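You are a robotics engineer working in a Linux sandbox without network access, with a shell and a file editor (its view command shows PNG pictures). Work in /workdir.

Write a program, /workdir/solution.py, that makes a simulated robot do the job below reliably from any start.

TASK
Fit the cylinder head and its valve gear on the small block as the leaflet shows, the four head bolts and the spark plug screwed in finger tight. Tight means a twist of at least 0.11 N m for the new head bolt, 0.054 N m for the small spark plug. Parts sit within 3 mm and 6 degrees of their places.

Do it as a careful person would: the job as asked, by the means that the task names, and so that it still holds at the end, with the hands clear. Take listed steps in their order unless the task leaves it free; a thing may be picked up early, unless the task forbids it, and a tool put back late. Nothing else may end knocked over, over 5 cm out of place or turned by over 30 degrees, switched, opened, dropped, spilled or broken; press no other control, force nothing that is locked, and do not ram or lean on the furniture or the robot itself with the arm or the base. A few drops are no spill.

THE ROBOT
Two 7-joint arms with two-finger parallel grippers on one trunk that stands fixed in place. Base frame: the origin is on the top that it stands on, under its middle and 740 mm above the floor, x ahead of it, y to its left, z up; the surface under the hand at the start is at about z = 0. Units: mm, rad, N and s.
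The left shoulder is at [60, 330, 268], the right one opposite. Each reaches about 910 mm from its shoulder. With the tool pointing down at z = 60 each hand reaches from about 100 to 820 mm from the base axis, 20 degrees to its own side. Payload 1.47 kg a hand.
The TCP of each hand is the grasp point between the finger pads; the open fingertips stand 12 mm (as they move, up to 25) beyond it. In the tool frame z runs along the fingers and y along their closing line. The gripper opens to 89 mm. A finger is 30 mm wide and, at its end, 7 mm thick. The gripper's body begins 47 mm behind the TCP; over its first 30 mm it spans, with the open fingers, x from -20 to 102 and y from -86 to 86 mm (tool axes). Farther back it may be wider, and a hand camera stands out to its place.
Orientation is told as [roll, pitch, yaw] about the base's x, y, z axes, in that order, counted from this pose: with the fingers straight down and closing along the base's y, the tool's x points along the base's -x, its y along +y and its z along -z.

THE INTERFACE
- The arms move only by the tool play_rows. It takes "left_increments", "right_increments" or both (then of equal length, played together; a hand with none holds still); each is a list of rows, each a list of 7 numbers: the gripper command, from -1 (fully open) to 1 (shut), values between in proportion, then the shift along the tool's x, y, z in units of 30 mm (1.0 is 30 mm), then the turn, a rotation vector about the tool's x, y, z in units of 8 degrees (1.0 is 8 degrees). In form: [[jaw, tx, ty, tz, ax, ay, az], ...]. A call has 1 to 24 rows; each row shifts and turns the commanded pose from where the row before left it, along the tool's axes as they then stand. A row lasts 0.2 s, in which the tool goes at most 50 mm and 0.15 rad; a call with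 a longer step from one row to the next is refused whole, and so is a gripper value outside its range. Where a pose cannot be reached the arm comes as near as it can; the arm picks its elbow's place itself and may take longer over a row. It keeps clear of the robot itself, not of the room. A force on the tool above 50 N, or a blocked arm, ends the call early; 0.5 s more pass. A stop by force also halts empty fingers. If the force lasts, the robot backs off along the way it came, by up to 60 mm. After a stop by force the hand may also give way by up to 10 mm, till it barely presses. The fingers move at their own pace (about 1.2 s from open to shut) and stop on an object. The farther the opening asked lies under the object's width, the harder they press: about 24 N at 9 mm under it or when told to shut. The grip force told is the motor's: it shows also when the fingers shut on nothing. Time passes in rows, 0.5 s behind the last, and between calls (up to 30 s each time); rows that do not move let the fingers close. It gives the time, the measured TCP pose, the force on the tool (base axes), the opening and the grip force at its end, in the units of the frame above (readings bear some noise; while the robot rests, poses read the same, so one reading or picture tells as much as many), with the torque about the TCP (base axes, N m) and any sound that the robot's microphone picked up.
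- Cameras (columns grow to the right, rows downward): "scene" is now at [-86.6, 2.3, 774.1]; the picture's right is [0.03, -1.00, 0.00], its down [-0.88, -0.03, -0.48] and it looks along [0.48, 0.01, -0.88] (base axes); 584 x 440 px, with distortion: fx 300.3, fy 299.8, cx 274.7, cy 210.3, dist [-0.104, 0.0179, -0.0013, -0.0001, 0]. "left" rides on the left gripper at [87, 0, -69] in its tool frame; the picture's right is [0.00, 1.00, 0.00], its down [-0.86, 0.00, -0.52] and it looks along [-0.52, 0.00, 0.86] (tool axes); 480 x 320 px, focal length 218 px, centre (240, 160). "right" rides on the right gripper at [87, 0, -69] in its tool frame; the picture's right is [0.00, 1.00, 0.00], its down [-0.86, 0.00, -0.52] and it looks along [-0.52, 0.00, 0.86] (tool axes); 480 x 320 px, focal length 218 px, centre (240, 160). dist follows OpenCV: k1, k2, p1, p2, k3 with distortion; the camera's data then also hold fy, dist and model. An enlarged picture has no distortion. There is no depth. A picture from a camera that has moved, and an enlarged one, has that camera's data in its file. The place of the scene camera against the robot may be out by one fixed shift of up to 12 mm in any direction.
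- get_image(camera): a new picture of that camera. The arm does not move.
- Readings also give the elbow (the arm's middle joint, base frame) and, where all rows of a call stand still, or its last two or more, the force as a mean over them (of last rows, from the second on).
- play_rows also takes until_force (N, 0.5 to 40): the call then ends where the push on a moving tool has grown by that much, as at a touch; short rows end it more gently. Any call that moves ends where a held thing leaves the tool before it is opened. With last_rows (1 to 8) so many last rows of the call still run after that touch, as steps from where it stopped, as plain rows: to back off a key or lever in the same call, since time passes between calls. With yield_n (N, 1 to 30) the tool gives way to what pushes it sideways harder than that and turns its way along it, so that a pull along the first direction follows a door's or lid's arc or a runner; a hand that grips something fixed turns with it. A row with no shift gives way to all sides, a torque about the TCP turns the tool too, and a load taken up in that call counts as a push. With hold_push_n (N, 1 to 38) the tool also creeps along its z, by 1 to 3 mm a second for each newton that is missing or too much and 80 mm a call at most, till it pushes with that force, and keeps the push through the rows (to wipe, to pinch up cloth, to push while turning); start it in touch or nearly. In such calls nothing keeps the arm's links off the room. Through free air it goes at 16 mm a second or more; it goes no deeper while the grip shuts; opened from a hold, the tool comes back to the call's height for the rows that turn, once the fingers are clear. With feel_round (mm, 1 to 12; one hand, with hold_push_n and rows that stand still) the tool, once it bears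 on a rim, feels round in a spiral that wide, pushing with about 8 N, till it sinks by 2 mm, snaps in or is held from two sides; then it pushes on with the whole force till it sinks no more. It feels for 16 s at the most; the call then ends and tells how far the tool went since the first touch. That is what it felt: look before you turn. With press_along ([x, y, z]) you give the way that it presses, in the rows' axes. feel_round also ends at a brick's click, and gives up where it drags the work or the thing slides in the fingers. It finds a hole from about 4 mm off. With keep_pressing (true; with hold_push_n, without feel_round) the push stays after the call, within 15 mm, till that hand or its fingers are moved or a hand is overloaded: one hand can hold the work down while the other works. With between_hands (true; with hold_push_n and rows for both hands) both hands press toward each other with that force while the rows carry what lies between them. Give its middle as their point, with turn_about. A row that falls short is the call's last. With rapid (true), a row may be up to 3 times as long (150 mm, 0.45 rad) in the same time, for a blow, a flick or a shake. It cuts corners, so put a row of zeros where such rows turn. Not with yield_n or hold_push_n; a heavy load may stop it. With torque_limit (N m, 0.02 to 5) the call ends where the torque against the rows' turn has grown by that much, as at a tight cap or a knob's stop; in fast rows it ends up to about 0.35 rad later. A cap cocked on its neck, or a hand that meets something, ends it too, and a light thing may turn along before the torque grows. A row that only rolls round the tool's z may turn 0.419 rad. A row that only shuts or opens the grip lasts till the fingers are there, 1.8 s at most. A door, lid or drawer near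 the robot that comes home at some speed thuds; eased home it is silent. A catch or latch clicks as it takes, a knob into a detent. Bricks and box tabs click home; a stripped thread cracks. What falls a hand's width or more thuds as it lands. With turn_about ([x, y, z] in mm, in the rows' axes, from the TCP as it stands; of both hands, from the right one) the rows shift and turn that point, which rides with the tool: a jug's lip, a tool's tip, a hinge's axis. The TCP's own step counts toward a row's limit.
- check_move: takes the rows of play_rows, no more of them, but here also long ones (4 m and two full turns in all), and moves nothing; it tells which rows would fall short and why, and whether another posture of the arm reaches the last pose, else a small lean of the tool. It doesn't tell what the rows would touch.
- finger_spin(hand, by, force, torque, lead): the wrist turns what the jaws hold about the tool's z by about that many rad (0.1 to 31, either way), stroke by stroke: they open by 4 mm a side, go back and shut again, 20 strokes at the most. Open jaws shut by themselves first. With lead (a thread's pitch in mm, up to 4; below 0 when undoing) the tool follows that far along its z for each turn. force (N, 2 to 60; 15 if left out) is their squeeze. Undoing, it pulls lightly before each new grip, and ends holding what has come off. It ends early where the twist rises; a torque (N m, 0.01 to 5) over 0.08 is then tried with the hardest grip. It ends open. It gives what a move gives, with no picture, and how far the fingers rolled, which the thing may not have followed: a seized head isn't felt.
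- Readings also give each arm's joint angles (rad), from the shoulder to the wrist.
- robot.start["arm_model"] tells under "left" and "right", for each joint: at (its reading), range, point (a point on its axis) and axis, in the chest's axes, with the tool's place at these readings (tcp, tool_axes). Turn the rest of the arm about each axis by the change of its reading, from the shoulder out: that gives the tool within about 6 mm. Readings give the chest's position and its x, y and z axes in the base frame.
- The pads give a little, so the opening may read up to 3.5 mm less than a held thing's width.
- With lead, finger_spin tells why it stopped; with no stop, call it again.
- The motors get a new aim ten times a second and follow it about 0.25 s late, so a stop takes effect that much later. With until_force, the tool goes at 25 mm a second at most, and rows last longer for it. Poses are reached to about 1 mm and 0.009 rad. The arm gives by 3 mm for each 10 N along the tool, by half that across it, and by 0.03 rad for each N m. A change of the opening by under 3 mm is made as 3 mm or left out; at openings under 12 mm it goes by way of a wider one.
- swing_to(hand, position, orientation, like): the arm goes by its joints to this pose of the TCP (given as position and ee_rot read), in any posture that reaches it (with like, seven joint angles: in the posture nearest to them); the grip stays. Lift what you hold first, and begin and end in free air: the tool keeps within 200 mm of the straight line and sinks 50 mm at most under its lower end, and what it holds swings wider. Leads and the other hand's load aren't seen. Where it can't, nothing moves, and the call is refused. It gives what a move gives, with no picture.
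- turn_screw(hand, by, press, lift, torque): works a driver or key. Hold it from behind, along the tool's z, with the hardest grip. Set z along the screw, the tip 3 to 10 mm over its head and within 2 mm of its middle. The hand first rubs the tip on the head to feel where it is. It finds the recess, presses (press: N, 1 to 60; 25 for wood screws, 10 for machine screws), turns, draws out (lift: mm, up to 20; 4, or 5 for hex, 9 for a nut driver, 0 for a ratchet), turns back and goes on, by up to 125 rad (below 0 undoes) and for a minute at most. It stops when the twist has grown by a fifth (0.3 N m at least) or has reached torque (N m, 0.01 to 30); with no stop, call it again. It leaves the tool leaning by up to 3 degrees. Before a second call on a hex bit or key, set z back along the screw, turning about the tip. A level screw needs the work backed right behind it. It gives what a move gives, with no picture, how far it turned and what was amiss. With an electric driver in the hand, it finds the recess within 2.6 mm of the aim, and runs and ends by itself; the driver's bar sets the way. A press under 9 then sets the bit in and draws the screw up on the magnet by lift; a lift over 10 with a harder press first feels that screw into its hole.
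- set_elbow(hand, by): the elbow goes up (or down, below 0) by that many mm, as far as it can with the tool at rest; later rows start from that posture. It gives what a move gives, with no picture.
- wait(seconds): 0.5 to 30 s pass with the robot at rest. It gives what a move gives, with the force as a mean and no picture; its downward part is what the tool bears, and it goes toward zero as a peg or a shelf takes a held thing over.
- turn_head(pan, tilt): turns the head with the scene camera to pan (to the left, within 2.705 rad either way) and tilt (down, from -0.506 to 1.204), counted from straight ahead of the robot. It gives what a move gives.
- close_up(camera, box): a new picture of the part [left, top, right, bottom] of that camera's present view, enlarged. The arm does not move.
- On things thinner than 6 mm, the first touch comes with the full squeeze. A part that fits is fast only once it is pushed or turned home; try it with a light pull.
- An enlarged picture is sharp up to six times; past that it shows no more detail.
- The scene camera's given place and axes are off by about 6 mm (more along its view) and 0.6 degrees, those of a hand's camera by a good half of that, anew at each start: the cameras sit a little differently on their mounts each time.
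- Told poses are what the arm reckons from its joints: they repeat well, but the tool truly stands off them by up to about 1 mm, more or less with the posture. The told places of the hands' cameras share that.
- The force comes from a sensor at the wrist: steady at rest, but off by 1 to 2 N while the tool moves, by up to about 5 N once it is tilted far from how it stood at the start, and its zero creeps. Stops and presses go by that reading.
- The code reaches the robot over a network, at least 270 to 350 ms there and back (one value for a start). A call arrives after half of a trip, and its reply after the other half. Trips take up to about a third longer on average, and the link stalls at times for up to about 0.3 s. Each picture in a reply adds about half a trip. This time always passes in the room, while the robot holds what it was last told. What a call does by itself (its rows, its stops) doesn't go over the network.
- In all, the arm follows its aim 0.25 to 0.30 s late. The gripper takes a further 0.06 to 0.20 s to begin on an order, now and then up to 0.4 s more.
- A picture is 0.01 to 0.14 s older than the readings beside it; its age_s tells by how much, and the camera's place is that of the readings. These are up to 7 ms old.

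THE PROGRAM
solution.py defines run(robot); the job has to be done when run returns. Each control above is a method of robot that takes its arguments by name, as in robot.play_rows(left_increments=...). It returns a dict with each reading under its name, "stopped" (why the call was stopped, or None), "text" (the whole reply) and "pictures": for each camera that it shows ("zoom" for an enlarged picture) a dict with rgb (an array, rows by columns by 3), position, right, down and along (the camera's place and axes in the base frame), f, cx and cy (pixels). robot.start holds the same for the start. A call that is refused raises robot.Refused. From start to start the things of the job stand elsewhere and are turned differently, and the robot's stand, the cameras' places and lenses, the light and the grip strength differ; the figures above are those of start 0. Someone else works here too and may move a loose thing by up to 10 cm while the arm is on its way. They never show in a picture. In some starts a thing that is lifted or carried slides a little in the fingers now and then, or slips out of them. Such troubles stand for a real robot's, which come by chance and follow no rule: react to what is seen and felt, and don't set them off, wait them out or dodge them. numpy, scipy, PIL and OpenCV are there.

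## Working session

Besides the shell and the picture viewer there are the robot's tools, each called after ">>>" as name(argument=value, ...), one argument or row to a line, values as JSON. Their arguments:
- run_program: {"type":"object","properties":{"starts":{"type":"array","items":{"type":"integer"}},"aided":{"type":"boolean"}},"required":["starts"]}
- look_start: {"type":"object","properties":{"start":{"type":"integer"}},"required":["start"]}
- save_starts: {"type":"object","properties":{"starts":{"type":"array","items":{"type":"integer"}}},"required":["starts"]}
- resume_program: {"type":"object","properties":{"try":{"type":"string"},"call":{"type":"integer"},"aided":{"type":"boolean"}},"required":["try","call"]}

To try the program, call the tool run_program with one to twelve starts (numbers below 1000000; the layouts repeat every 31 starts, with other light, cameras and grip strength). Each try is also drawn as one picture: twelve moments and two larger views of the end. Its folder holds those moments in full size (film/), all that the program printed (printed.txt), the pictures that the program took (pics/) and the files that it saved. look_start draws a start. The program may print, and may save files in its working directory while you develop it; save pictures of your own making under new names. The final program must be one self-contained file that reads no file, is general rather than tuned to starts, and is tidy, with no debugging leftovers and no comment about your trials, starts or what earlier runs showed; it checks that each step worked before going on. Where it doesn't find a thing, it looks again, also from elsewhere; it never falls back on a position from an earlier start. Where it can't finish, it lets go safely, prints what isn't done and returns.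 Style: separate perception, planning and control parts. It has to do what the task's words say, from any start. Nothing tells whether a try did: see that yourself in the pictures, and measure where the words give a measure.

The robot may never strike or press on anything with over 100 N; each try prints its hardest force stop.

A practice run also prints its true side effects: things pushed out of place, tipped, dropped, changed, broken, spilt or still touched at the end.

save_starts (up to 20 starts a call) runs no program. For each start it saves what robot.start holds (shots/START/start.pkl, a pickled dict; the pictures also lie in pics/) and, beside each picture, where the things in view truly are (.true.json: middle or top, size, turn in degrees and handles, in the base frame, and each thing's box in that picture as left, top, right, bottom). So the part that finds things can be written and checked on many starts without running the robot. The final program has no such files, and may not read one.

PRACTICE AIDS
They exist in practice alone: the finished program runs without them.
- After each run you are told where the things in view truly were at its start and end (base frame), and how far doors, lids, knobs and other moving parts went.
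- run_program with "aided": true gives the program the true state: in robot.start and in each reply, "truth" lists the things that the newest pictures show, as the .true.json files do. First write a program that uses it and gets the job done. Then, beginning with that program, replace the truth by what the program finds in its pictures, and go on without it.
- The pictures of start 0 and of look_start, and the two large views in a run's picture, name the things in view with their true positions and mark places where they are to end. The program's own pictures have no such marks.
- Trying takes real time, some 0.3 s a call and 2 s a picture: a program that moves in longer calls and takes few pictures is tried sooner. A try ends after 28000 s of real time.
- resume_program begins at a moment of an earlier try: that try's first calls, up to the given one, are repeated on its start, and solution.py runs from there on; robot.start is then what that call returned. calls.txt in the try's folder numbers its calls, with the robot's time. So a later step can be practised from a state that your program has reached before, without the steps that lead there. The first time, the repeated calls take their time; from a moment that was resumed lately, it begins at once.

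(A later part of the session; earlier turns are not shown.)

```bash
cd /workdir; cat src/c4_scene.py src/e_control.py
```

```text
# ----------------------------------------------------------------------------------------------
# Perception: what stands where
# ----------------------------------------------------------------------------------------------

LEVELS = np.array([6, 10, 18, 30, 44, 70, 100, 130, 165, 200, 240, 280])
CONVINCING = {CAMSHAFT: 0.25, PLUG: 0.42, DOWEL: 0.45}


def convincing(part):
    """The least agreement at which a part is taken to be there. On its side, its flanks mirror the bench."""
    return CONVINCING.get(part.kind, 0.5) * (0.85 if part.on_side else 1)


class Scene:
    """The parts as last seen, and the height of whatever else stands on the bench."""

    def __init__(self):
        self.block, self.loose, self.fitted = None, [], []
        self.lost = []          # parts that slipped away, or were not where they seemed to be
        self.clutter = np.zeros(BENCH.shape, bool)
        self.relief = np.full((*BENCH.shape, len(LEVELS)), 500, np.float32)     # the mm to what reaches each level

    @property
    def parts(self):
        return [self.block, *self.fitted, *self.loose] if self.block else []

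    def besides(self, *parts):
        return [other for other in self.parts if other not in parts]

    def loose_ones(self, kind):
        return [part for part in self.loose if part.kind is kind]

    def fitted_ones(self, kind):
        return [part for part in self.besides(*self.loose) if part.kind is kind]

    def fitted_at(self, kind, place):
        return next((part for part in self.fitted_ones(kind) if apart(part.pose.p, place) < 10), None)

    def bare_washers(self):
        """The fitted washers that no bolt holds yet."""
        return [washer for washer in self.fitted_ones(WASHER) if not self.fitted_at(BOLT, washer.pose.p)]

    def loosen(self, part):
        self.fitted.remove(part)
        self.loose.append(part)

    def lose(self, part):
        if part in self.loose:
            self.loose.remove(part)
        self.lost.append(part)

    def lost_ones(self, kind):
        return [part for part in self.lost if part.kind is kind]

    def missing(self, kind):
        return kind.count - len(self.loose_ones(kind)) - len(self.fitted_ones(kind))

    def supposing(self, part, instead):
        """The scene as it would be with one loose part in the place of another."""
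        scene = copy(self)
        scene.loose = [part if other is instead else other for other in self.loose]
        return scene

    def see_block_at(self, pose):
        """Each arm has its own reckoning of the block; what is fitted on it goes along."""
        was = self.block.pose
        for part in (self.block, *self.fitted):
            part.pose = part.pose.turned(Z, pose.yaw - was.yaw, was.p).shifted(pose.p - was.p)

    def find_block(self, views):
        self.clutter = find_clutter(views)
        cameras = {id(view.camera): view.camera for view in views}.values()
        results = [result for camera in cameras for result in search(
            BLOCK, [view for view in views if view.camera is camera], [], self.clutter)]
        score, block = max(results, key=by_score, default=(0, None))
        if score > 0.6:
            self.block = Part(BLOCK, Pose.level(block.pose.p * [1, 1, 0], block.pose.yaw))

    def take_stock(self, views, wanted=None):
        """Brings the scene up to date with views of the whole bench. For a wanted kind a poorer likeness will do."""
        self.clutter &= find_clutter(views)
        for part in list(self.loose):
            near = best_views(views, part)
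            if near and locate(part, near, self.besides(part))[0] < 0.8 * convincing(part):
                self.lose(part)
        for kind in LOOSE_KINDS:
            self.find_missing(kind, views, 0.75 if kind is wanted else 1)
        self.map_heights(views)

    def find_missing(self, kind, views, bar=1.0):
        """Looks on the bench for the parts of a kind that are not known."""
        if self.missing(kind) > 0:
            self.take_in(kind, search(kind, views, self.parts, self.clutter, fallen=bool(self.lost_ones(kind))), bar)

    def take_in(self, kind, results, bar=1.0):
        """Adds the convincing results of a search, but none where a part was twice sought in vain."""
        found = [part for score, part in results if score > bar * convincing(part) and not self._is_lettering(part)
                 and sum(apart(part.middle, gone.middle) < 4 for gone in self.lost_ones(kind)) < 2]
        self.loose += found[:self.missing(kind)]
        self._line_up_washers()

    def _is_lettering(self, part):
        """The white letters on the block's plate look much like a small steel part."""
        return part.kind.material == 'steel' and LETTERING.distance(self.block.pose.inverse()(part.middle)) < 0

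    def _line_up_washers(self):
        """Washers on their rail get their x axis along it."""
        washers = [part for part in self.loose + self.lost if part.kind is WASHER and part.on_stand]
        places = np.array([part.pose.p for part in washers])
        if washers and np.ptp(places, axis=0).max() > 20:
            along = np.linalg.svd(places - places.mean(0))[2][0]
            for part in washers:
                part.pose = Pose.level(part.pose.p, bearing(along))

    def map_heights(self, views):
        """Racks get the height that goes with their parts; wider things reach up as far as no view sees through."""
        stuff = ndimage.binary_opening(material_map(views, 'not bare', 3, self.parts) > 0.7, np.ones((5, 5)))
        stuff = ndimage.binary_closing(stuff, np.ones((7, 7)))
        heights = 30.0 * stuff
        places = BENCH.place(np.moveaxis(np.indices(BENCH.shape)[::-1], 0, -1))
        nearest = np.full(BENCH.shape, 30.0)
        for part in (part for part in self.loose if part.on_stand and part.kind is not CAMSHAFT):
            beyond = np.linalg.norm(places - part.middle[:2], axis=-1) - part.kind.radius / 3
            heights[stuff & (beyond < nearest)] = part.kind.stand
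            BENCH.fill(heights, part.corners, part.kind.stand)
            nearest = np.minimum(nearest, beyond)
        foreign = stuff & (material_map(views, 'ground', 3) < 0.3)
        tall = self.clutter | foreign & (signed_distance(signed_distance(foreign) < -16) < 24)
        for below, level in zip(LEVELS[3:], LEVELS[4:]):
            heights[tall] = level
            tall &= material_map(views, 'ground', level) < 0.2
        self.relief = np.dstack([signed_distance(heights > below) for below in (0, *LEVELS[:-1])])

    def clearances(self, points, besides=()):
        """For the bench with what stands on it, and for each part nearby, the mm from each point; below 0 inside."""
        aside, above = BENCH.read(self.relief, points), points[:, 2:] - LEVELS
        outside = np.hypot(np.maximum(aside, 0), np.maximum(above, 0))
        yield np.minimum(points[:, 2] + 1.0, np.where(outside > 0, outside, np.maximum(aside, above)).min(1))
        for part in self.besides(*besides):
            near = ((points - part.middle) ** 2).sum(1) < (part.kind.radius + 30) ** 2
            if near.any():
                room = np.full(len(points), 30.0)
                room[near] = part.distance(points[near])
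                yield room

    def clearance(self, points):
        """The mm from the nearest of the points to the nearest thing."""
        return min(room.min() for room in self.clearances(points))

    def open_ground(self, places, besides=()):
        """For each place on the bench the mm to the nearest thing that stands on it."""
        rooms = [part.distance(places) for part in self.besides(*besides)]
        return np.min([BENCH.read(self.relief, places)[:, 0], *rooms], 0)


# ----------------------------------------------------------------------------------------------
# Control
# ----------------------------------------------------------------------------------------------

class Setback(Exception):
    """A try at something went wrong; another one may succeed. `tool` is a pose that did not work."""

    def __init__(self, what, tool=None):
        super().__init__(what)
        self.tool = tool


class Defeat(Exception):
    """The job cannot be finished."""


class Arm:
    """Moves one arm to poses in the base frame and takes pictures with its camera."""

    ROW_MM, ROW_DEGREES, ROWS_PER_CALL = 30.0, 8.0, 24

    def __init__(self, robot, side, readings):
        self.robot, self.side, self.readings = robot, side, readings
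        self.aim = self.pose
        self.trail = [self.aim]     # the poses that the last move was to go through
        self.jaw = self._jaw_for(self.width)
        self.camera = Camera()

    # Readings

    def _reading(self, name):
        return self.readings[f'{self.side}_{name}']

    @property
    def pose(self):
        axes = Rotation.from_euler('xyz', self._reading('ee_rot')).as_matrix() @ TOOL_DOWN
        return Pose(self._reading('position'), axes)

    @property
    def width(self):
        return self._reading('grip_width')

    @property
    def twist(self):
        """The wrist's turn from the middle of its range."""
        last_joint = np.degrees(self._reading('joint angles')[6]) * SIDE_SIGN[self.side]
        twist = wrist_twist(self.side, self.pose)
        return twist + 360 * round((last_joint - twist) / 360)

    # Rows

    @staticmethod
    def _jaw_for(width):
        return float(np.clip(1 - 2 * width / FULL_OPENING, -1, 1))

    def _rows(self, goals, step, turn):
        """Rows through the goals, rounded as the robot rounds them, each with the pose it ends at."""
        rows, at = [], self.aim
        for goal in goals:
            start, spin = at, np.linalg.norm(at.turn_to(goal))
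            count = int(np.ceil(max(np.linalg.norm(goal.p - start.p) / step, spin / turn, 1)))
            for share in np.arange(1, count + 1) / count:
                wanted = start.towards(goal, share)
                shift = (at.R.T @ (wanted.p - at.p)).round(1)
                angles = (at.R.T @ at.turn_to(wanted)).round(1)
                at = at @ Pose(shift, rotation(angles, 1))
                row = [self.jaw, *(shift / self.ROW_MM), *(angles / self.ROW_DEGREES)]
                rows.append(([float(value) for value in row], at))
        return rows

    def _call(self, control, **arguments):
        try:
            reply = getattr(self.robot, control)(**arguments)
        except self.robot.Refused as refusal:
            raise Setback(f'{control} was refused: {refusal}') from refusal
        self.readings.update(reply)
        return reply

    def _play(self, rows, **options):
        return self._call('play_rows', **{f'{self.side}_increments': rows}, **options)

    def _still(self, count, **options):
        return self._play([[self.jaw] + [0.0] * 6] * count, **options)

    def _anchor(self):
        """Keeps the reckoned aim within the arm's known play of the measured pose."""
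        pose = self.pose
        spin = np.clip(pose.turn_to(self.aim), -0.25, 0.25)
        self.aim = Pose(pose.p + np.clip(self.aim.p - pose.p, -0.5, 0.5), rotation(spin, 1) @ pose.R)

    # Moves

    def can_reach(self, goals):
        goals = goals or [self.aim]
        for thin in range(1, len(goals) + 1):
            rows = [row for row, _ in self._rows(goals[::-thin][::-1], 600, 120)]
            if len(rows) <= self.ROWS_PER_CALL:
                break
        return 'fall short' not in self._call('check_move', **{f'{self.side}_increments': rows})['text']

    def move(self, *goals, step=45.0, turn=8.3, **guard):
        """Goes through the goals. Tells whether it got to the last one."""
        rows = self._rows(goals, step, turn)
        self.trail = [self.aim] + [at for _, at in rows]
        for first in range(0, len(rows), self.ROWS_PER_CALL):
            batch = rows[first:first + self.ROWS_PER_CALL]
            reply = self._play([row for row, _ in batch], **guard)
            if reply['stopped'] or 'out of reach' in reply['text']:
                self.aim = self.pose
                return False
            self.aim = batch[-1][1]
        self._anchor()
        return True

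    def back_out(self):
        """Goes back some way along a move that did not get through."""
        pose = self.pose
        reached = np.argmin([np.linalg.norm(at.p - pose.p) + np.linalg.norm(at.turn_to(pose)) for at in self.trail])
        self.move(*self.trail[:max(reached, 1)][:-7:-1])

    def settle(self, goal):
        """Goes to a goal nearby in free air and corrects what is left of the error."""
        for _ in range(3):
            if np.abs(goal.p - self.pose.p).max() < 0.55 and np.abs(self.pose.turn_to(goal)).max() < 0.3:
                break
            self.move(goal)

    def rise(self, by, **options):
        """Goes straight up or, where the robot is in its own way, back along the fingers."""
        return self.move(self.aim.shifted(by * Z), **options) or self.move(self.aim @ Pose(-by * Z), **options)

    def pushing(self, force):
        """The options that keep up a push straight down with this force, and more where a lean blurs its feel."""
        along = {'press_along': (-self.aim.R[2]).round(3).tolist()} if self.aim.tilt > 2 else {}
        return {'hold_push_n': force + self.aim.tilt // 12, **along}

    def press(self, force, seconds, **options):
        """Creeps down until the tool pushes with this force."""
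        self._still(int(np.clip(seconds / 0.2, 2, self.ROWS_PER_CALL)), **self.pushing(force), **options)
        self.aim = self.pose

    def grip(self, width):
        self.jaw = self._jaw_for(width)
        self._still(1)

    def spin(self, radians, thread):
        """Screws what stands between the fingers in or, below 0, out. Tells why it stopped, if it did."""
        reply = self._call('finger_spin', hand=self.side, by=radians, torque=thread.torque,
                           lead=float(np.sign(radians) * thread.pitch))
        self.aim, self.jaw = self.pose, self._jaw_for(self.width)
        return reply['stopped']

    def swing(self, goal):
        """Goes by the joints to an upright goal, into the plain posture with the elbow up."""
        azimuth = float(np.radians(bearing(goal.p - SHOULDER[self.side])))
        self._call('swing_to', hand=self.side, position=goal.p.tolist(),
                   orientation=[0.0, 0.0, float(np.radians(goal.yaw))],
                   like=[-SIDE_SIGN[self.side] * azimuth, -0.4, 0.0, 1.9, 0.0, 1.6, 0.0])
        self.aim = self.pose

    # Pictures

    def pictures(self, left, top, width, tiles=1):
        """Enlarged views that tile a box of the camera's picture."""
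        wide = 3 * int(np.ceil(width / tiles / 3))
        high = wide * 2 // 3
        left, top = int(np.clip(left, 0, 480 - tiles * wide)), int(np.clip(top, 0, 320 - tiles * high))
        views = []
        for row, column in np.ndindex(tiles, tiles):
            x, y = left + column * wide, top + row * high
            reply = self._call('close_up', camera=self.side, box=[x, y, x + wide, y + high])
            views.append(View(reply['pictures']['zoom'], self.camera, Part(fingers(round(self.width)), self.pose)))
        return views

    def overview(self):
        """All that the camera sees beside the fingers."""
        return self.pictures(102, 6, 276, tiles=2)

    def pictures_of(self, points, margin, tiles=1):
        """Enlarged views that take in these points, and so many mm round them."""
        seen = (self.pose @ HAND_CAMERA @ self.camera.mount).inverse()(points)
        depths = np.maximum(seen[:, 2:], 20)
        pixels = (240, 160) + HAND_FOCAL * seen[:, :2] / depths
        room = HAND_FOCAL * margin / depths
        low, high = np.clip([(pixels - room).min(0), (pixels + room).max(0)], 0, (480, 320))
        width = np.clip(max((high - low) * (1, 1.5)), 80 * tiles, 474)
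        return self.pictures(*((low + high) / 2 - (width / 2, width / 3)), width, tiles)


class Hands:
    """Takes one arm at a time about the bench while the other is parked, and handles parts with it."""

    HOVER = 30.0

    def __init__(self, robot, scene):
        readings = dict(robot.start)
        self.arms = {side: Arm(robot, side, readings) for side in SIDE_SIGN}
        self.scene = scene
        self.blocks = {}        # the block's pose as each arm reckons it, once its camera is calibrated
        self.arm = None         # the arm that is out
        self.held = None        # the part in its hand, in the tool's frame
        self.held_width = 0.0

    @property
    def grasp(self):
        """The tool in the held part's frame."""
        return self.held.pose.inverse()

    # Getting about

    def path(self, goal):
        arm = self.arm
        return route(self.scene, arm.side, arm.aim, arm.twist, goal, bulk(arm.width, self.held))

    def visit(self, tools):
        """Goes to the first of these poses that the arm can get to. Tells whether there was one."""
        paths = (self.path(tool) for tool in islice(tools, 10))
        return any(self.arm.can_reach(path) and self.arm.move(*path) for path in paths)

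    def travel(self, goal):
        for _ in range(2):
            arrived = self.arm.move(*self.path(goal))
            self.check_hold()
            if arrived:
                return
            self.arm.back_out()
            self.arm.rise(50)
        raise Setback(f'the {self.arm.side} arm did not get through', goal)

    def fold(self, arm):
        """Parks an arm by its joints, from high over the bench."""
        arm.move(Pose((min(arm.aim.p[0], 380), arm.aim.p[1], 400), arm.aim.R))
        if arm.pose.p[2] < 220:
            raise Defeat(f'the {arm.side} arm is stuck')
        arm.swing(park_pose(arm.side))

    def park(self):
        if self.arm:
            goal = park_pose(self.arm.side)
            if self.arm.move(*self.path(goal)):
                with suppress(Setback):
                    self.arm.swing(goal)
            else:
                self.arm.back_out()
                self.arm.rise(150)
                self.fold(self.arm)
        self.arm = None

    def use(self, side):
        if self.arm is not self.arms[side]:
            self.park()
            self.arm = self.arms[side]
        if side in self.blocks:
            self.scene.see_block_at(self.blocks[side])

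    def sides(self):
        """The cost of going on with each arm that is fit for work."""
        return {side: 8 * (self.arms[side] is not self.arm) for side in self.blocks}

    def in_turn(self):
        return sorted(self.arms, key=lambda side: self.arms[side] is not self.arm)

    # Handling

    def hover(self, tool, opening):
        self.arm.grip(opening)
        self.travel(tool.shifted(self.HOVER * Z))

    def reach_down(self, tool):
        """Lowers the open fingers from where they hover, the last bit slowly."""
        arm = self.arm
        arm.settle(tool.shifted(self.HOVER * Z))
        if arm.move(*(tool.shifted(height * Z) for height in (4, 2.7, 1.6, 0.7, 0)), step=5, until_force=6):
            arm.settle(tool)
        elif arm.pose.p[2] > tool.p[2] + 2:
            arm.rise(self.HOVER, step=12)
            raise Setback('the fingers met something', tool)

    def take(self, way, lift=HOVER):
        """Closes on a part from where the hand hovers, and lifts it."""
        arm, part = self.arm, way.part
        self.reach_down(way.pick)
        arm.grip(0)
        width = arm.width
        if abs(width - way.hold.width) > 3.5:
            self.let_go(way.opening)
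            self.scene.lose(part)
            raise Setback(f'the fingers missed the {part.kind.name}', way.pick)
        planned, point = way.grasp.inverse(), way.hold.point
        actual = arm.pose.inverse() @ part.pose
        self.held = Part(part.kind, planned.shifted((actual(point) - planned(point)) * [1, 0, 1]))
        self.held_width = width
        self.scene.loose.remove(part)
        lifted = arm.rise(lift + depth_in_rack(part), step=12)
        self.check_hold()
        if not lifted:
            raise Setback(f'the {part.kind.name} did not come up', way.pick)

    def drag(self, way):
        """Sets the shut fingertips on a part from where the hand hovers, and draws it along."""
        arm = self.arm
        arm.settle(way.pick.shifted(self.HOVER * Z))
        arm.move(way.pick.shifted(12 * Z), step=5, until_force=6)
        touching = 0.7 < self.lower(way.pick.shifted(-5 * Z), push=4) < 15
        start = arm.aim
        if touching:
            arm.move(start.shifted(way.by), step=3, **arm.pushing(4))
        way.part.pose = way.part.pose.shifted(way.share * (arm.pose.p - start.p) * [1, 1, 0])
        arm.rise(self.HOVER, step=12)
        if not touching:
            raise Setback(f'the fingers did not find the top of the {way.part.kind.name}', way.pick)

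    def check_hold(self):
        if self.held and self.arm.width < self.held_width - 3:
            part, self.held = self.held.moved(self.arm.pose), None
            self.scene.lose(part)
            raise Setback(f'the {part.kind.name} slipped out of the fingers')

    def lower(self, goal, push):
        """Presses down until the tool is at the goal or sinks no more. Gives the mm that it stays above it."""
        arm = self.arm
        for _ in range(5):
            before = arm.pose.p[2] - goal.p[2]
            arm.press(push, 1.2 + max(0, before) / 14)
            self.check_hold()
            left = arm.pose.p[2] - goal.p[2]
            if left < 0.7 or before - left < 0.4:
                break
        return left

    def swivel(self, goal):
        """Brings the tool to a goal by turning the held part about its own origin."""
        start, end = self.arm.aim @ self.held.pose, goal @ self.held.pose
        shares = np.linspace(0, 1, int(np.linalg.norm(start.turn_to(end)) / 3) + 2)[1:]
        turned = self.arm.move(*(start.towards(end, share) @ self.grasp for share in shares))
        self.check_hold()
        if not turned:
            raise Setback(f'the {self.held.kind.name} could not be turned', goal)
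        self.arm.settle(goal)

    def approach(self, goal, entry):
        """Brings the held part to just above where its guides begin, the last bit straight down."""
        above = goal.shifted((entry + 4) * Z)
        self.travel(above.shifted(14 * Z))
        if self.arm.move(above, step=4, until_force=8):
            self.arm.settle(above)

    def insert(self, goal, entry, push, slack):
        """Presses the held part down through its guides, feeling round if it lands beside. Tells whether it went in."""
        self.approach(goal, entry)
        left = self.lower(goal, push)
        if left > slack and entry > slack:
            self.arm.press(push + 4, 2, feel_round=3)
            left = self.lower(goal, push)
        return left <= slack

    def ease_in(self, goal, entry, push, slack):
        """Dabs the held part down in a widening spiral, and presses only where it gets past the first edge."""
        arm, highest = self.arm, entry - 1.4
        self.approach(goal, entry)
        for count in range(36):
            aim = goal.shifted(0.65 * np.sqrt(count) * heading(137.5 * count))
            arm.settle(Pose((*aim.p[:2], arm.pose.p[2]), aim.R))
            arm.move(aim.shifted((entry - 8) * Z), step=0.7, until_force=2.5)
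            self.check_hold()
            left = arm.pose.p[2] - goal.p[2]
            if left < highest - 1.2 and self.lower(aim, push) <= slack:
                return True
            highest = max(highest, left)
            arm.rise(goal.p[2] + highest + 3 - arm.pose.p[2], step=5)
        return False

    def let_go(self, opening):
        self.arm.grip(opening)
        self.held = None
        self.arm.rise(self.HOVER, step=12)

    def release(self):
        self.let_go(self.held_width + 7)

    def screw_in(self, thread):
        """Turns the screw between the fingers till it stops. Tells whether it is tight and how far the hand sank."""
        start = self.arm.pose.p[2]
        for _ in range(4):
            stopped = self.arm.spin(31, thread)
            if stopped:
                break
        return 'torque asked for' in (stopped or ''), start - self.arm.pose.p[2]
```

```bash
cd /workdir; cat src/c2_fit.py; cat dev/x_log.py; cat dev/t71.py
```

```text
# ----------------------------------------------------------------------------------------------
# Perception: fitting a part's model to the edges in pictures
# ----------------------------------------------------------------------------------------------

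def visible_edges(part, view, others):
    """The part's edge points that the view shows, with their pixels and their normals in the picture.

    Last comes the number of points that a wider picture from the same place would show.
    """
    eye = view.eye.p
    points, tangents = part.outline(eye)
    for other in (part, view.hand, *others):
        aside = np.linalg.norm(np.cross(other.middle - eye, unit(part.middle - eye)))
        if aside < other.kind.radius + part.kind.radius:
            clear = ~other.hides(points, eye)
            points, tangents = points[clear], tangents[clear]
    pixels = view.project(points)
    seen = view.inside(pixels)
    along = unit(view.project(points[seen] + 0.1 * tangents[seen]) - pixels[seen])
    return points[seen], pixels[seen], along @ [[0, 1], [-1, 0]], len(points)


def share_in_sight(part, view, others):
    """How much of what a part shows to the camera is in the picture and not behind other things."""
    points, _ = part.outline(view.eye.p)
    return len(visible_edges(part, view, others)[0]) / max(1, np.count_nonzero(~part.hides(points, view.eye.p)))


def agreement(part, views, others=(), shifts=np.zeros((1, 3)), blur=0.4):
    """For each shift of the part, how well the pictures' edges run along the model's: about 0 to 1.

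    The ends of a part on its side count as much as its flanks, or any straight edge would pass for it.
    """
    total, count, least = np.zeros(len(shifts)), 0, 12
    for view in views:
        points, _, normals, unhidden = visible_edges(part, view, others)
        if len(points):
            doubled = np.stack([normals[:, 0] ** 2 - normals[:, 1] ** 2, 2 * normals[:, 0] * normals[:, 1]], 1)
            thin = 1 + len(points) * len(shifts) // 600_000
            if part.on_side:
                common = doubled.mean(0)
                doubled = (doubled - common) / max(0.3, 1 - common @ common)
            field = view.edge_field(blur * view.scale(part.middle))
            found = view.sample(field, view.project(points[::thin] + shifts[:, None]))
            total += thin * (found * doubled[::thin]).sum((1, 2))
            count, least = count + len(points), max(least, 0.8 * unhidden)
    return total / max(count, least)


def by_score(result):
    return result[0]


def align(part, views, others, reach, turns=(0,)):
    """The best of the level shifts within reach and of these turns, with its agreement."""
    pitch = max(0.7, reach / 12)
    steps = pitch * np.arange(-int(reach / pitch), int(reach / pitch) + 1)
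    shifts = np.array([[x, y, 0] for x in steps for y in steps if np.hypot(x, y) <= reach])
    results = []
    for turn in turns:
        turned = part.turned(Z, turn)
        scores = agreement(turned, views, others, shifts, 0.8 * pitch)
        results.append((scores.max(), turned.moved(Pose(shifts[scores.argmax()]))))
    return max(results, key=by_score)


@dataclass
class Matches:
    """Model points, in the part's own frame, and the edges found for them in one view."""
    view: View
    points: np.ndarray
    pixels: np.ndarray
    normals: np.ndarray
    weights: np.ndarray

    def misses(self, pose):
        """By how many mm each model point misses its edge, weighted."""
        return ((self.view.project(pose(self.points)) - self.pixels) * self.normals).sum(1) * self.weights


def match_edges(part, view, others, reach):
    """Looks across each visible model edge, as far as `reach`, for the clearest step in colour."""
    points, pixels, normals, _ = visible_edges(part, view, others)
    if not len(points):
        return None
    scale = view.scale(part.middle)
    span = max(2.5, reach * scale)
    offsets = np.linspace(-span, span, 21)
    pitch = offsets[1] - offsets[0]
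    profiles = view.sample(view.smooth(max(0.8, span / 6)), pixels[:, None] + offsets[:, None] * normals[:, None])
    slopes = np.linalg.norm(np.gradient(profiles, axis=1), axis=2) / (profiles.mean((1, 2)) + 25)[:, None]
    rows, best = np.arange(len(points)), (slopes * (1 - 0.6 * (offsets / span) ** 2)).argmax(1).clip(1, 19)
    before, peak, after = (slopes[rows, best + step] for step in (-1, 0, 1))
    between = np.clip((after - before) / np.maximum(2 * (2 * peak - before - after), 1e-6), -1, 1)
    found = pixels + (offsets[best] + between * pitch)[:, None] * normals
    strength = peak / pitch * max(1.0, span / 6)
    weights = strength / np.hypot(strength, 0.04) * (peak >= 0.97 * np.maximum(before, after)) * view.inside(found)
    return Matches(view, part.pose.inverse()(points), found, normals, weights / scale)


def moved(pose, about, freedoms, amounts):
    """The pose after so many steps of each freedom; a freedom is a shift and a turn about a point."""
    twist = np.asarray(amounts) @ freedoms
    return pose.turned(twist[3:], 1, about).shifted(twist[:3])


def freedoms_of(shifts=(), turns=()):
    """Ways to move, each as long as the move that is to be expected along it."""
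    freedoms = np.array([[*shift, 0, 0, 0] for shift in shifts] + [[0, 0, 0, *turn] for turn in turns], float)
    return freedoms[freedoms.any(1)]


def refine(part, views, others, freedoms, reaches=(1.6, 1.0, 0.6), about=None):
    """Moves the part along its freedoms until its edges lie on those in the views."""
    start, about, amounts = part.pose, part.middle if about is None else about, np.zeros(len(freedoms))
    for reach in reaches:
        matches = [found for found in (match_edges(part, view, others, reach) for view in views) if found]

        def misses(trial):
            pose = moved(start, about, freedoms, trial)
            return np.concatenate([found.misses(pose) for found in matches] + [0.3 * trial])

        amounts = least_squares(misses, amounts, loss='cauchy', f_scale=reach / 4, max_nfev=12).x
        part = Part(part.kind, moved(start, about, freedoms, amounts))
    return part


def best_views(views, part, count=3):
    """The views of a part from the few places that look down on it most steeply."""
    showing = [view for view in views if view.inside(view.project(part.outline(view.eye.p)[0])).mean() > 0.1]
    slants = [round(1 - unit(view.eye.p - part.middle)[2], 3) for view in showing]
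    return [view for view, slant in zip(showing, slants) if slant in sorted(set(slants))[:count]]


def locate(part, views, others=(), reach=6.0, turn=6.0, height_play=0.0, tip_play=0.0):
    """Finds a part near where it is thought to be. Gives the agreement and the part as found."""
    half = np.ptp(part.corners[:, :2], axis=0).max() / 2
    count = int(np.ceil(turn / np.degrees(1.8 / half))) if part.period else 0
    _, part = align(part, views, others, reach, turn / max(count, 1) * np.arange(-count, count + 1))
    freedoms = freedoms_of([3 * X, 3 * Y, height_play * Z], [6 * Z * bool(part.period), tip_play * X, tip_play * Y])
    part = refine(part, views, others, freedoms, ((4, 3) if height_play > 8 else ()) + (1.6, 1.0, 0.6))
    return float(agreement(part, views, others)[0]), part


def resting(part, known):
    """The part, lifted onto the block's plate where it would else be sunk in it."""
    corners = part.corners
    for block in (other for other in known if other.kind is BLOCK):
        own = block.pose.inverse()(corners)
        sunk = (PLATE.distance(own * [1, 1, 0] + Z) < -0.5) & (own[:, 2] < PLATE.high[2])
        feet = own[:, 2] < own[:, 2].min() + 2
        if sunk[feet].mean() > 0.6:
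            return part.moved(Pose((PLATE.high[2] - own[:, 2].min()) * Z))
        if sunk.any():
            return part.moved(Pose((PLATE.high[2] - own[sunk, 2].min()) / 2 * Z))
    return part


def locate_fallen(part, views, others, reach, turn):
    """Like `locate`, for a part that may also have come to rest on something, or with one side raised."""
    score, flat = locate(part if part.on_block else resting(part.levelled(), others), views, others, reach, turn)
    guesses, size = [flat, part], part.kind.radius
    for tipped in (flat.turned(heading(angle), 6 + 120 / size) for angle in range(0, 360, 45)):
        guesses.append(tipped.moved(Pose((flat.corners[:, 2].min() - tipped.corners[:, 2].min()) * Z)))
    aligned = sorted((align(guess, views, others, 8 + size / 6, (-5, 0, 5)) for guess in guesses), key=by_score)
    results = [(score, flat)]
    for _, guess in aligned[-3:]:
        better, askew = locate(guess, views, others, 3, 3, height_play=10, tip_play=5)
        heights = askew.unrolled().corners[:, 2]
        if better > score + 0.08 and heights.min() > -3 and np.abs(heights - flat.corners[:, 2]).max() > 3.5:
            results.append((better - 0.05, askew.unrolled()))
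    return max(results, key=by_score)


def colour_share(part, views):
    """How much of what the views show just inside a part's rim has its colour."""
    points, material = (0.8 * part.corners + 0.2 * part.middle)[None], part.kind.material
    return np.mean([view.sample(np.float32(view.material(material)), view.project(points)) for view in views])


def is_bare_hole(part, views):
    """The rim of an empty seat can pass for the edge of its part; the colour tells them apart."""
    if part.kind is DOWEL:
        return any(view.sample(view.colours()[0], view.project(part.pose([[24 * Z]]))).item() < 4.3 for view in views)
    return part.kind.material != 'steel' and colour_share(part, views) < 0.1


def follow_slide(part, views, pivot, closing):
    """A held part as the views show it: between the pads it may have sunk, or swung about the closing line."""
    lever = np.linalg.norm(np.cross(part.corners - pivot, closing), axis=1).max()
    sinkings, results = np.outer(np.arange(-1, 12), -Z), []
    for swing in np.linspace(-24, 24, 2 * int(lever / 4) + 5):
        swung = part.pose.turned(closing, swing, pivot)
        scores = agreement(Part(part.kind, swung), views, (), sinkings, 0.8)
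        results.append((scores.max() - abs(swing) / 300, Part(part.kind, swung.shifted(sinkings[scores.argmax()]))))
    freedoms = freedoms_of([Z, 0.5 * np.cross(Z, closing), 0.3 * closing], [60 / lever * closing])
    still, slid = (refine(start, views, (), freedoms, (1.0, 0.6), pivot)
                   for start in (part, max(results, key=by_score)[1]))
    clearly = agreement(slid, views)[0] > max(0.3, agreement(still, views)[0] + 0.17)
    return slid if clearly and np.linalg.norm(slid.corners - part.corners, axis=1).max() > 2.5 else part


def right_way_up(part, views, others):
    """A level part with a hollow underside, upright or upside down as the views show it.

    The few edges of its top are also found on its underside, so that upright it has to win clearly.
    """
    results = [locate(guess, views, others, 1.5) for guess in (part, part.turned(part.pose.R[:, 1], 180))]
    return max(results, key=lambda result: result[0] - 0.11 * result[1].upright)[1]


def read_roll(shaft, views, others):
    """The camshaft's pose, rolled about its axis to where the views show its lobes."""
    rolls = np.arange(-180, 180, 2.5)
    scores = np.zeros(len(rolls))
    for view in views:
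        seen = refine(shaft, [view], others, freedoms_of([X, Y]))
        for index, roll in enumerate(rolls):
            pose = seen.pose @ Pose(R=rotation(X, roll))
            scores[index] += sum(agreement(Part(kind, pose), [view], [seen, *others], blur=0.25)[0] for kind in LOBES)
    return shaft.pose @ Pose(R=rotation(X, rolls[ndimage.gaussian_filter1d(scores, 1.5, mode='wrap').argmax()]))


def roll_of(pose):
    """By how much a level shaft's lobes are turned from pointing up."""
    return bearing([pose.R[2, 2], pose.R[2, 1]])


import pickle as _pk, time as _tm, traceback as _tb, signal as _sg, os as _os, sys as _sys
_T0=_tm.time(); _out=open('log.txt','w'); _bin=open('views.pkl','wb'); _J=[None]; _N=[0,0]; _LIMIT=70*60
np.set_printoptions(precision=2,suppress=True,linewidth=200)
_NAMES={'head':'cylinder head','gasket':'head gasket','camshaft':'short camshaft','cap':'camshaft cap','bolt':'head bolt','plug':'spark plug','washer':'head washer','tappet':'tappet','spring':'valve spring','dowel':'head dowel'}
class _Abort(BaseException): pass
def _alarm(*a): raise _Abort('watchdog')
def _arm_alarm(t):
    try: _sg.signal(_sg.SIGALRM,_alarm); _sg.alarm(t)
    except ValueError: pass
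def _rd(): return _J[0].hands.arms['left'].readings
def _say(s): print(f"{_N[0]:4d} {_rd()['clock']:5.0f} {_tm.time()-_T0:4.0f} {s}",file=_out,flush=True)
def _dp(p): return (p.kind.name,p.pose.p.copy(),p.pose.R.copy())
def _true(p):
    tr=[t for t in _rd().get('truth',[]) if _NAMES.get(p.kind.name,'?') in t['name']]
    if not tr: return ''
    t=min(tr,key=lambda t:np.linalg.norm(t['centre']-p.middle)); d=t['centre']-p.middle
    return f" true{d.round(1)} t{t['tilt']}" if np.linalg.norm(d)<25 else ' true?'
def _wrap(cls,name,after):
    f=getattr(cls,name)
    def g(self,*a,**k):
        r=f(self,*a,**k); after(self,r,*a,**k); return r
    setattr(cls,name,g)
_call0=Arm._call
def _call(self,control,**k):
    if _tm.time()-_T0>_LIMIT: raise _Abort('time limit')
    _arm_alarm(900); r=_call0(self,control,**k); _arm_alarm(500); _N[0]+=1
    t=r['text']; extra=[l for l in t.split('\n') if any(w in l for w in ('sound','out of reach','fall short','felt','first touch','rolled'))]
    if r.get('stopped') or extra: _say(f"   {control} {self.side[0]} {[x for x in k if 'incre' not in x and x not in('hand','by','torque','lead')]} at{self.pose.p.round()} STOP={r.get('stopped')} | {' / '.join(extra)[:260]}")
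    return r
Arm._call=_call
def _pics(self,views,*a,**k):
    J=_J[0]; who=[]; f=_sys._getframe(2)
    while f and len(who)<6: who.append(f.f_code.co_name); f=f.f_back
    who=[w for w in who if w not in('g','pictures_of','<genexpr>','<listcomp>')]
    for v in views:
        _N[1]+=1
        _pk.dump(dict(n=_N[1],call=_N[0],who=who,side=self.side,jpg=cv2.imencode('.jpg',v.rgb,[cv2.IMWRITE_JPEG_QUALITY,96,cv2.IMWRITE_JPEG_SAMPLING_FACTOR,cv2.IMWRITE_JPEG_SAMPLING_FACTOR_444])[1],
            f=v.f,centre=v.centre,told=v.told.__dict__,mount=v.camera.mount.__dict__,wood=v.camera.wood,hand=v.hand.pose.__dict__,width=round(self.width),
            parts=[_dp(p) for p in J.scene.parts],held=J.hands.held and _dp(J.hands.held),truth=_rd().get('truth',[])),_bin)
    _bin.flush()
_wrap(Arm,'pictures',_pics)
def _held(h,what):
    if h.held:
        p=h.held.moved(h.arm.pose); h.arm.pictures_of(p.corners,6)
        _say(f"  {what} #{_N[1]} {p.kind.name} {p.middle.round(1)} w{h.arm.width:.1f} F{np.array(h.arm._reading('force')).round(1)}{_true(p)}")
_rise0=Arm.rise
def _rise(self,by,**k):
    h=_J[0].hands; lifting=_sys._getframe(1).f_code.co_name=='take'
    if lifting: _held(h,'gripped')
    r=_rise0(self,by,**k)
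    if lifting: _held(h,'lifted')
    return r
Arm.rise=_rise
_wrap(Hands,'travel',lambda h,r,goal:_held(h,'entry'))
_wrap(Hands,'lower',lambda h,r,goal,push:_say(f"  lowered left={r:.1f} aside{(h.arm.pose.p-goal.p)[:2].round(1)}"))
_wrap(Hands,'swivel',lambda h,r,goal:_held(h,'swivelled'))
_wrap(Hands,'screw_in',lambda h,r,t:_say(f"  screwed {r}"))
_wrap(Eyes,'get_bearings',lambda e,r:_say(f"bearings {[(s,p.p.round(1),round(p.yaw,1)) for s,p in e.hands.blocks.items()]} missing {[(k.name,e.scene.missing(k)) for k in LOOSE_KINDS if e.scene.missing(k)]}"))
_wrap(Eyes,'survey',lambda e,r,wanted=None:_say(f"SURVEY missing {[(k.name,e.scene.missing(k)) for k in LOOSE_KINDS if e.scene.missing(k)]}"))
_wrap(Eyes,'seek',lambda e,r,kind,near:_say(f"SEEK {kind.name} {near.round()} {r} {[p.middle.round() for p in e.scene.loose_ones(kind)]}"))
_wrap(Eyes,'examine',lambda e,r,way:_say(f"  examined #{_N[1]} {way.part.kind.name} {way.part.middle.round(1)}{_true(way.part)}"+(f" roll{roll_of(way.part.pose):.1f}" if way.part.kind is CAMSHAFT else '')))
_wrap(Eyes,'study_fallen',lambda e,r,part,v:_say(f"  studied #{_N[1]} {r} {part.middle.round(1)} tilt{part.pose.tilt:.0f}{_true(part)}"))
_wrap(Eyes,'notice_height',lambda e,r,part,v:r and _say(f"  HIGH #{_N[1]} {part.middle.round(1)}{_true(part)}"))
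_wrap(Eyes,'confirm',lambda e,r,part,v:_say(f"  confirmed #{_N[1]} {part.middle.round(1)}{_true(part)}"))
_wrap(Eyes,'look_over',lambda e,r,part:r or _say(f"  NOT SEEN #{_N[1]} {part.kind.name}{_true(part)}"))
def _prep(j,r,step,place,*a):
    w=r[0]
    if isinstance(w,Drag): return _say(f"DRAG {step.kind.name} {w.side} from{w.part.middle.round()} by{w.by.round()} tilt{w.pick.tilt:.0f}")
    _say(f"way {step.kind.name} {w.side} lean{w.lean} hold{holds_of(w.part).index(w.hold)} tw{wrist_twist(w.side,w.pick):.0f} open{w.opening} g{w.grasp.p.round()} crowd{crowding(j.scene,w.pick,w.opening,[w.part]):.0f}"+(f" SPOT{w.spot.p}" if w.spot else f" seat tilt{w.place(step,step.seat(j.scene,place)).tilt:.0f}"))
_wrap(Job,'prepare',_prep)
def _rev(j,r,step,place,part,meant):
    off=step.seat(j.scene,place).inverse()@part.pose
    _say(f"  placed #{_N[1]} {part.kind.name} off{off.p.round(1)} roll{roll_of(off):.1f}{_true(part)} {'ok' if part in j.scene.fitted else 'AGAIN'}")
_wrap(Job,'review',_rev)
_wrap(Setback,'__init__',lambda s,r,what,tool=None:_say(f"SETBACK {what}"))
_watch0=Eyes.watch_load
def _watch(e,hold):
    a=e.hands.held.pose; _watch0(e,hold); b=e.hands.held.pose
    if np.linalg.norm(a.p-b.p)+np.linalg.norm(a.turn_to(b))>0.01: _say(f"  SLID #{_N[1]} {(b.p-a.p).round(1)} {a.turn_to(b).round(1)}{_true(e.hands.held.moved(e.hands.arm.pose))}")
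Eyes.watch_load=_watch
Defeat.__init__=lambda s,what:(Exception.__init__(s,what),_say(f"DEFEAT {what}"))[0]
_wrap(Job,'__init__',lambda j,r,robot:_J.__setitem__(0,j))
_run=run
def run(robot):
    try: _run(robot); _say('END '+str(_J[0].undone()))
    except BaseException: print(_tb.format_exc()[-900:]); _say('CRASH '+_tb.format_exc()[-1500:])
    _arm_alarm(0)
from t65 import *
V=views('035_start84'); n=max(k for k,d in V.items() if d['call']<=678); print(n,V[n]['who'])
sc,V=scene_at('035_start84',n); part=sc.loose_ones(CAMSHAFT)[0]; print(part.pose.p,part.pose.R,part.on_stand,roll_of(part.pose))
step=STEPS[5]; seat=step.seat(sc,step.places[0])
pl=Planner(sc,step,seat,[part],{'left':0,'right':8},[],0)
print(cheapest(pl._holds,pl._picks)[0],cheapest(pl._holds,pl._picks,pl._openings)[0], pl._open_places('left'),bench_poses(part))
chain(sc,step,part)
```

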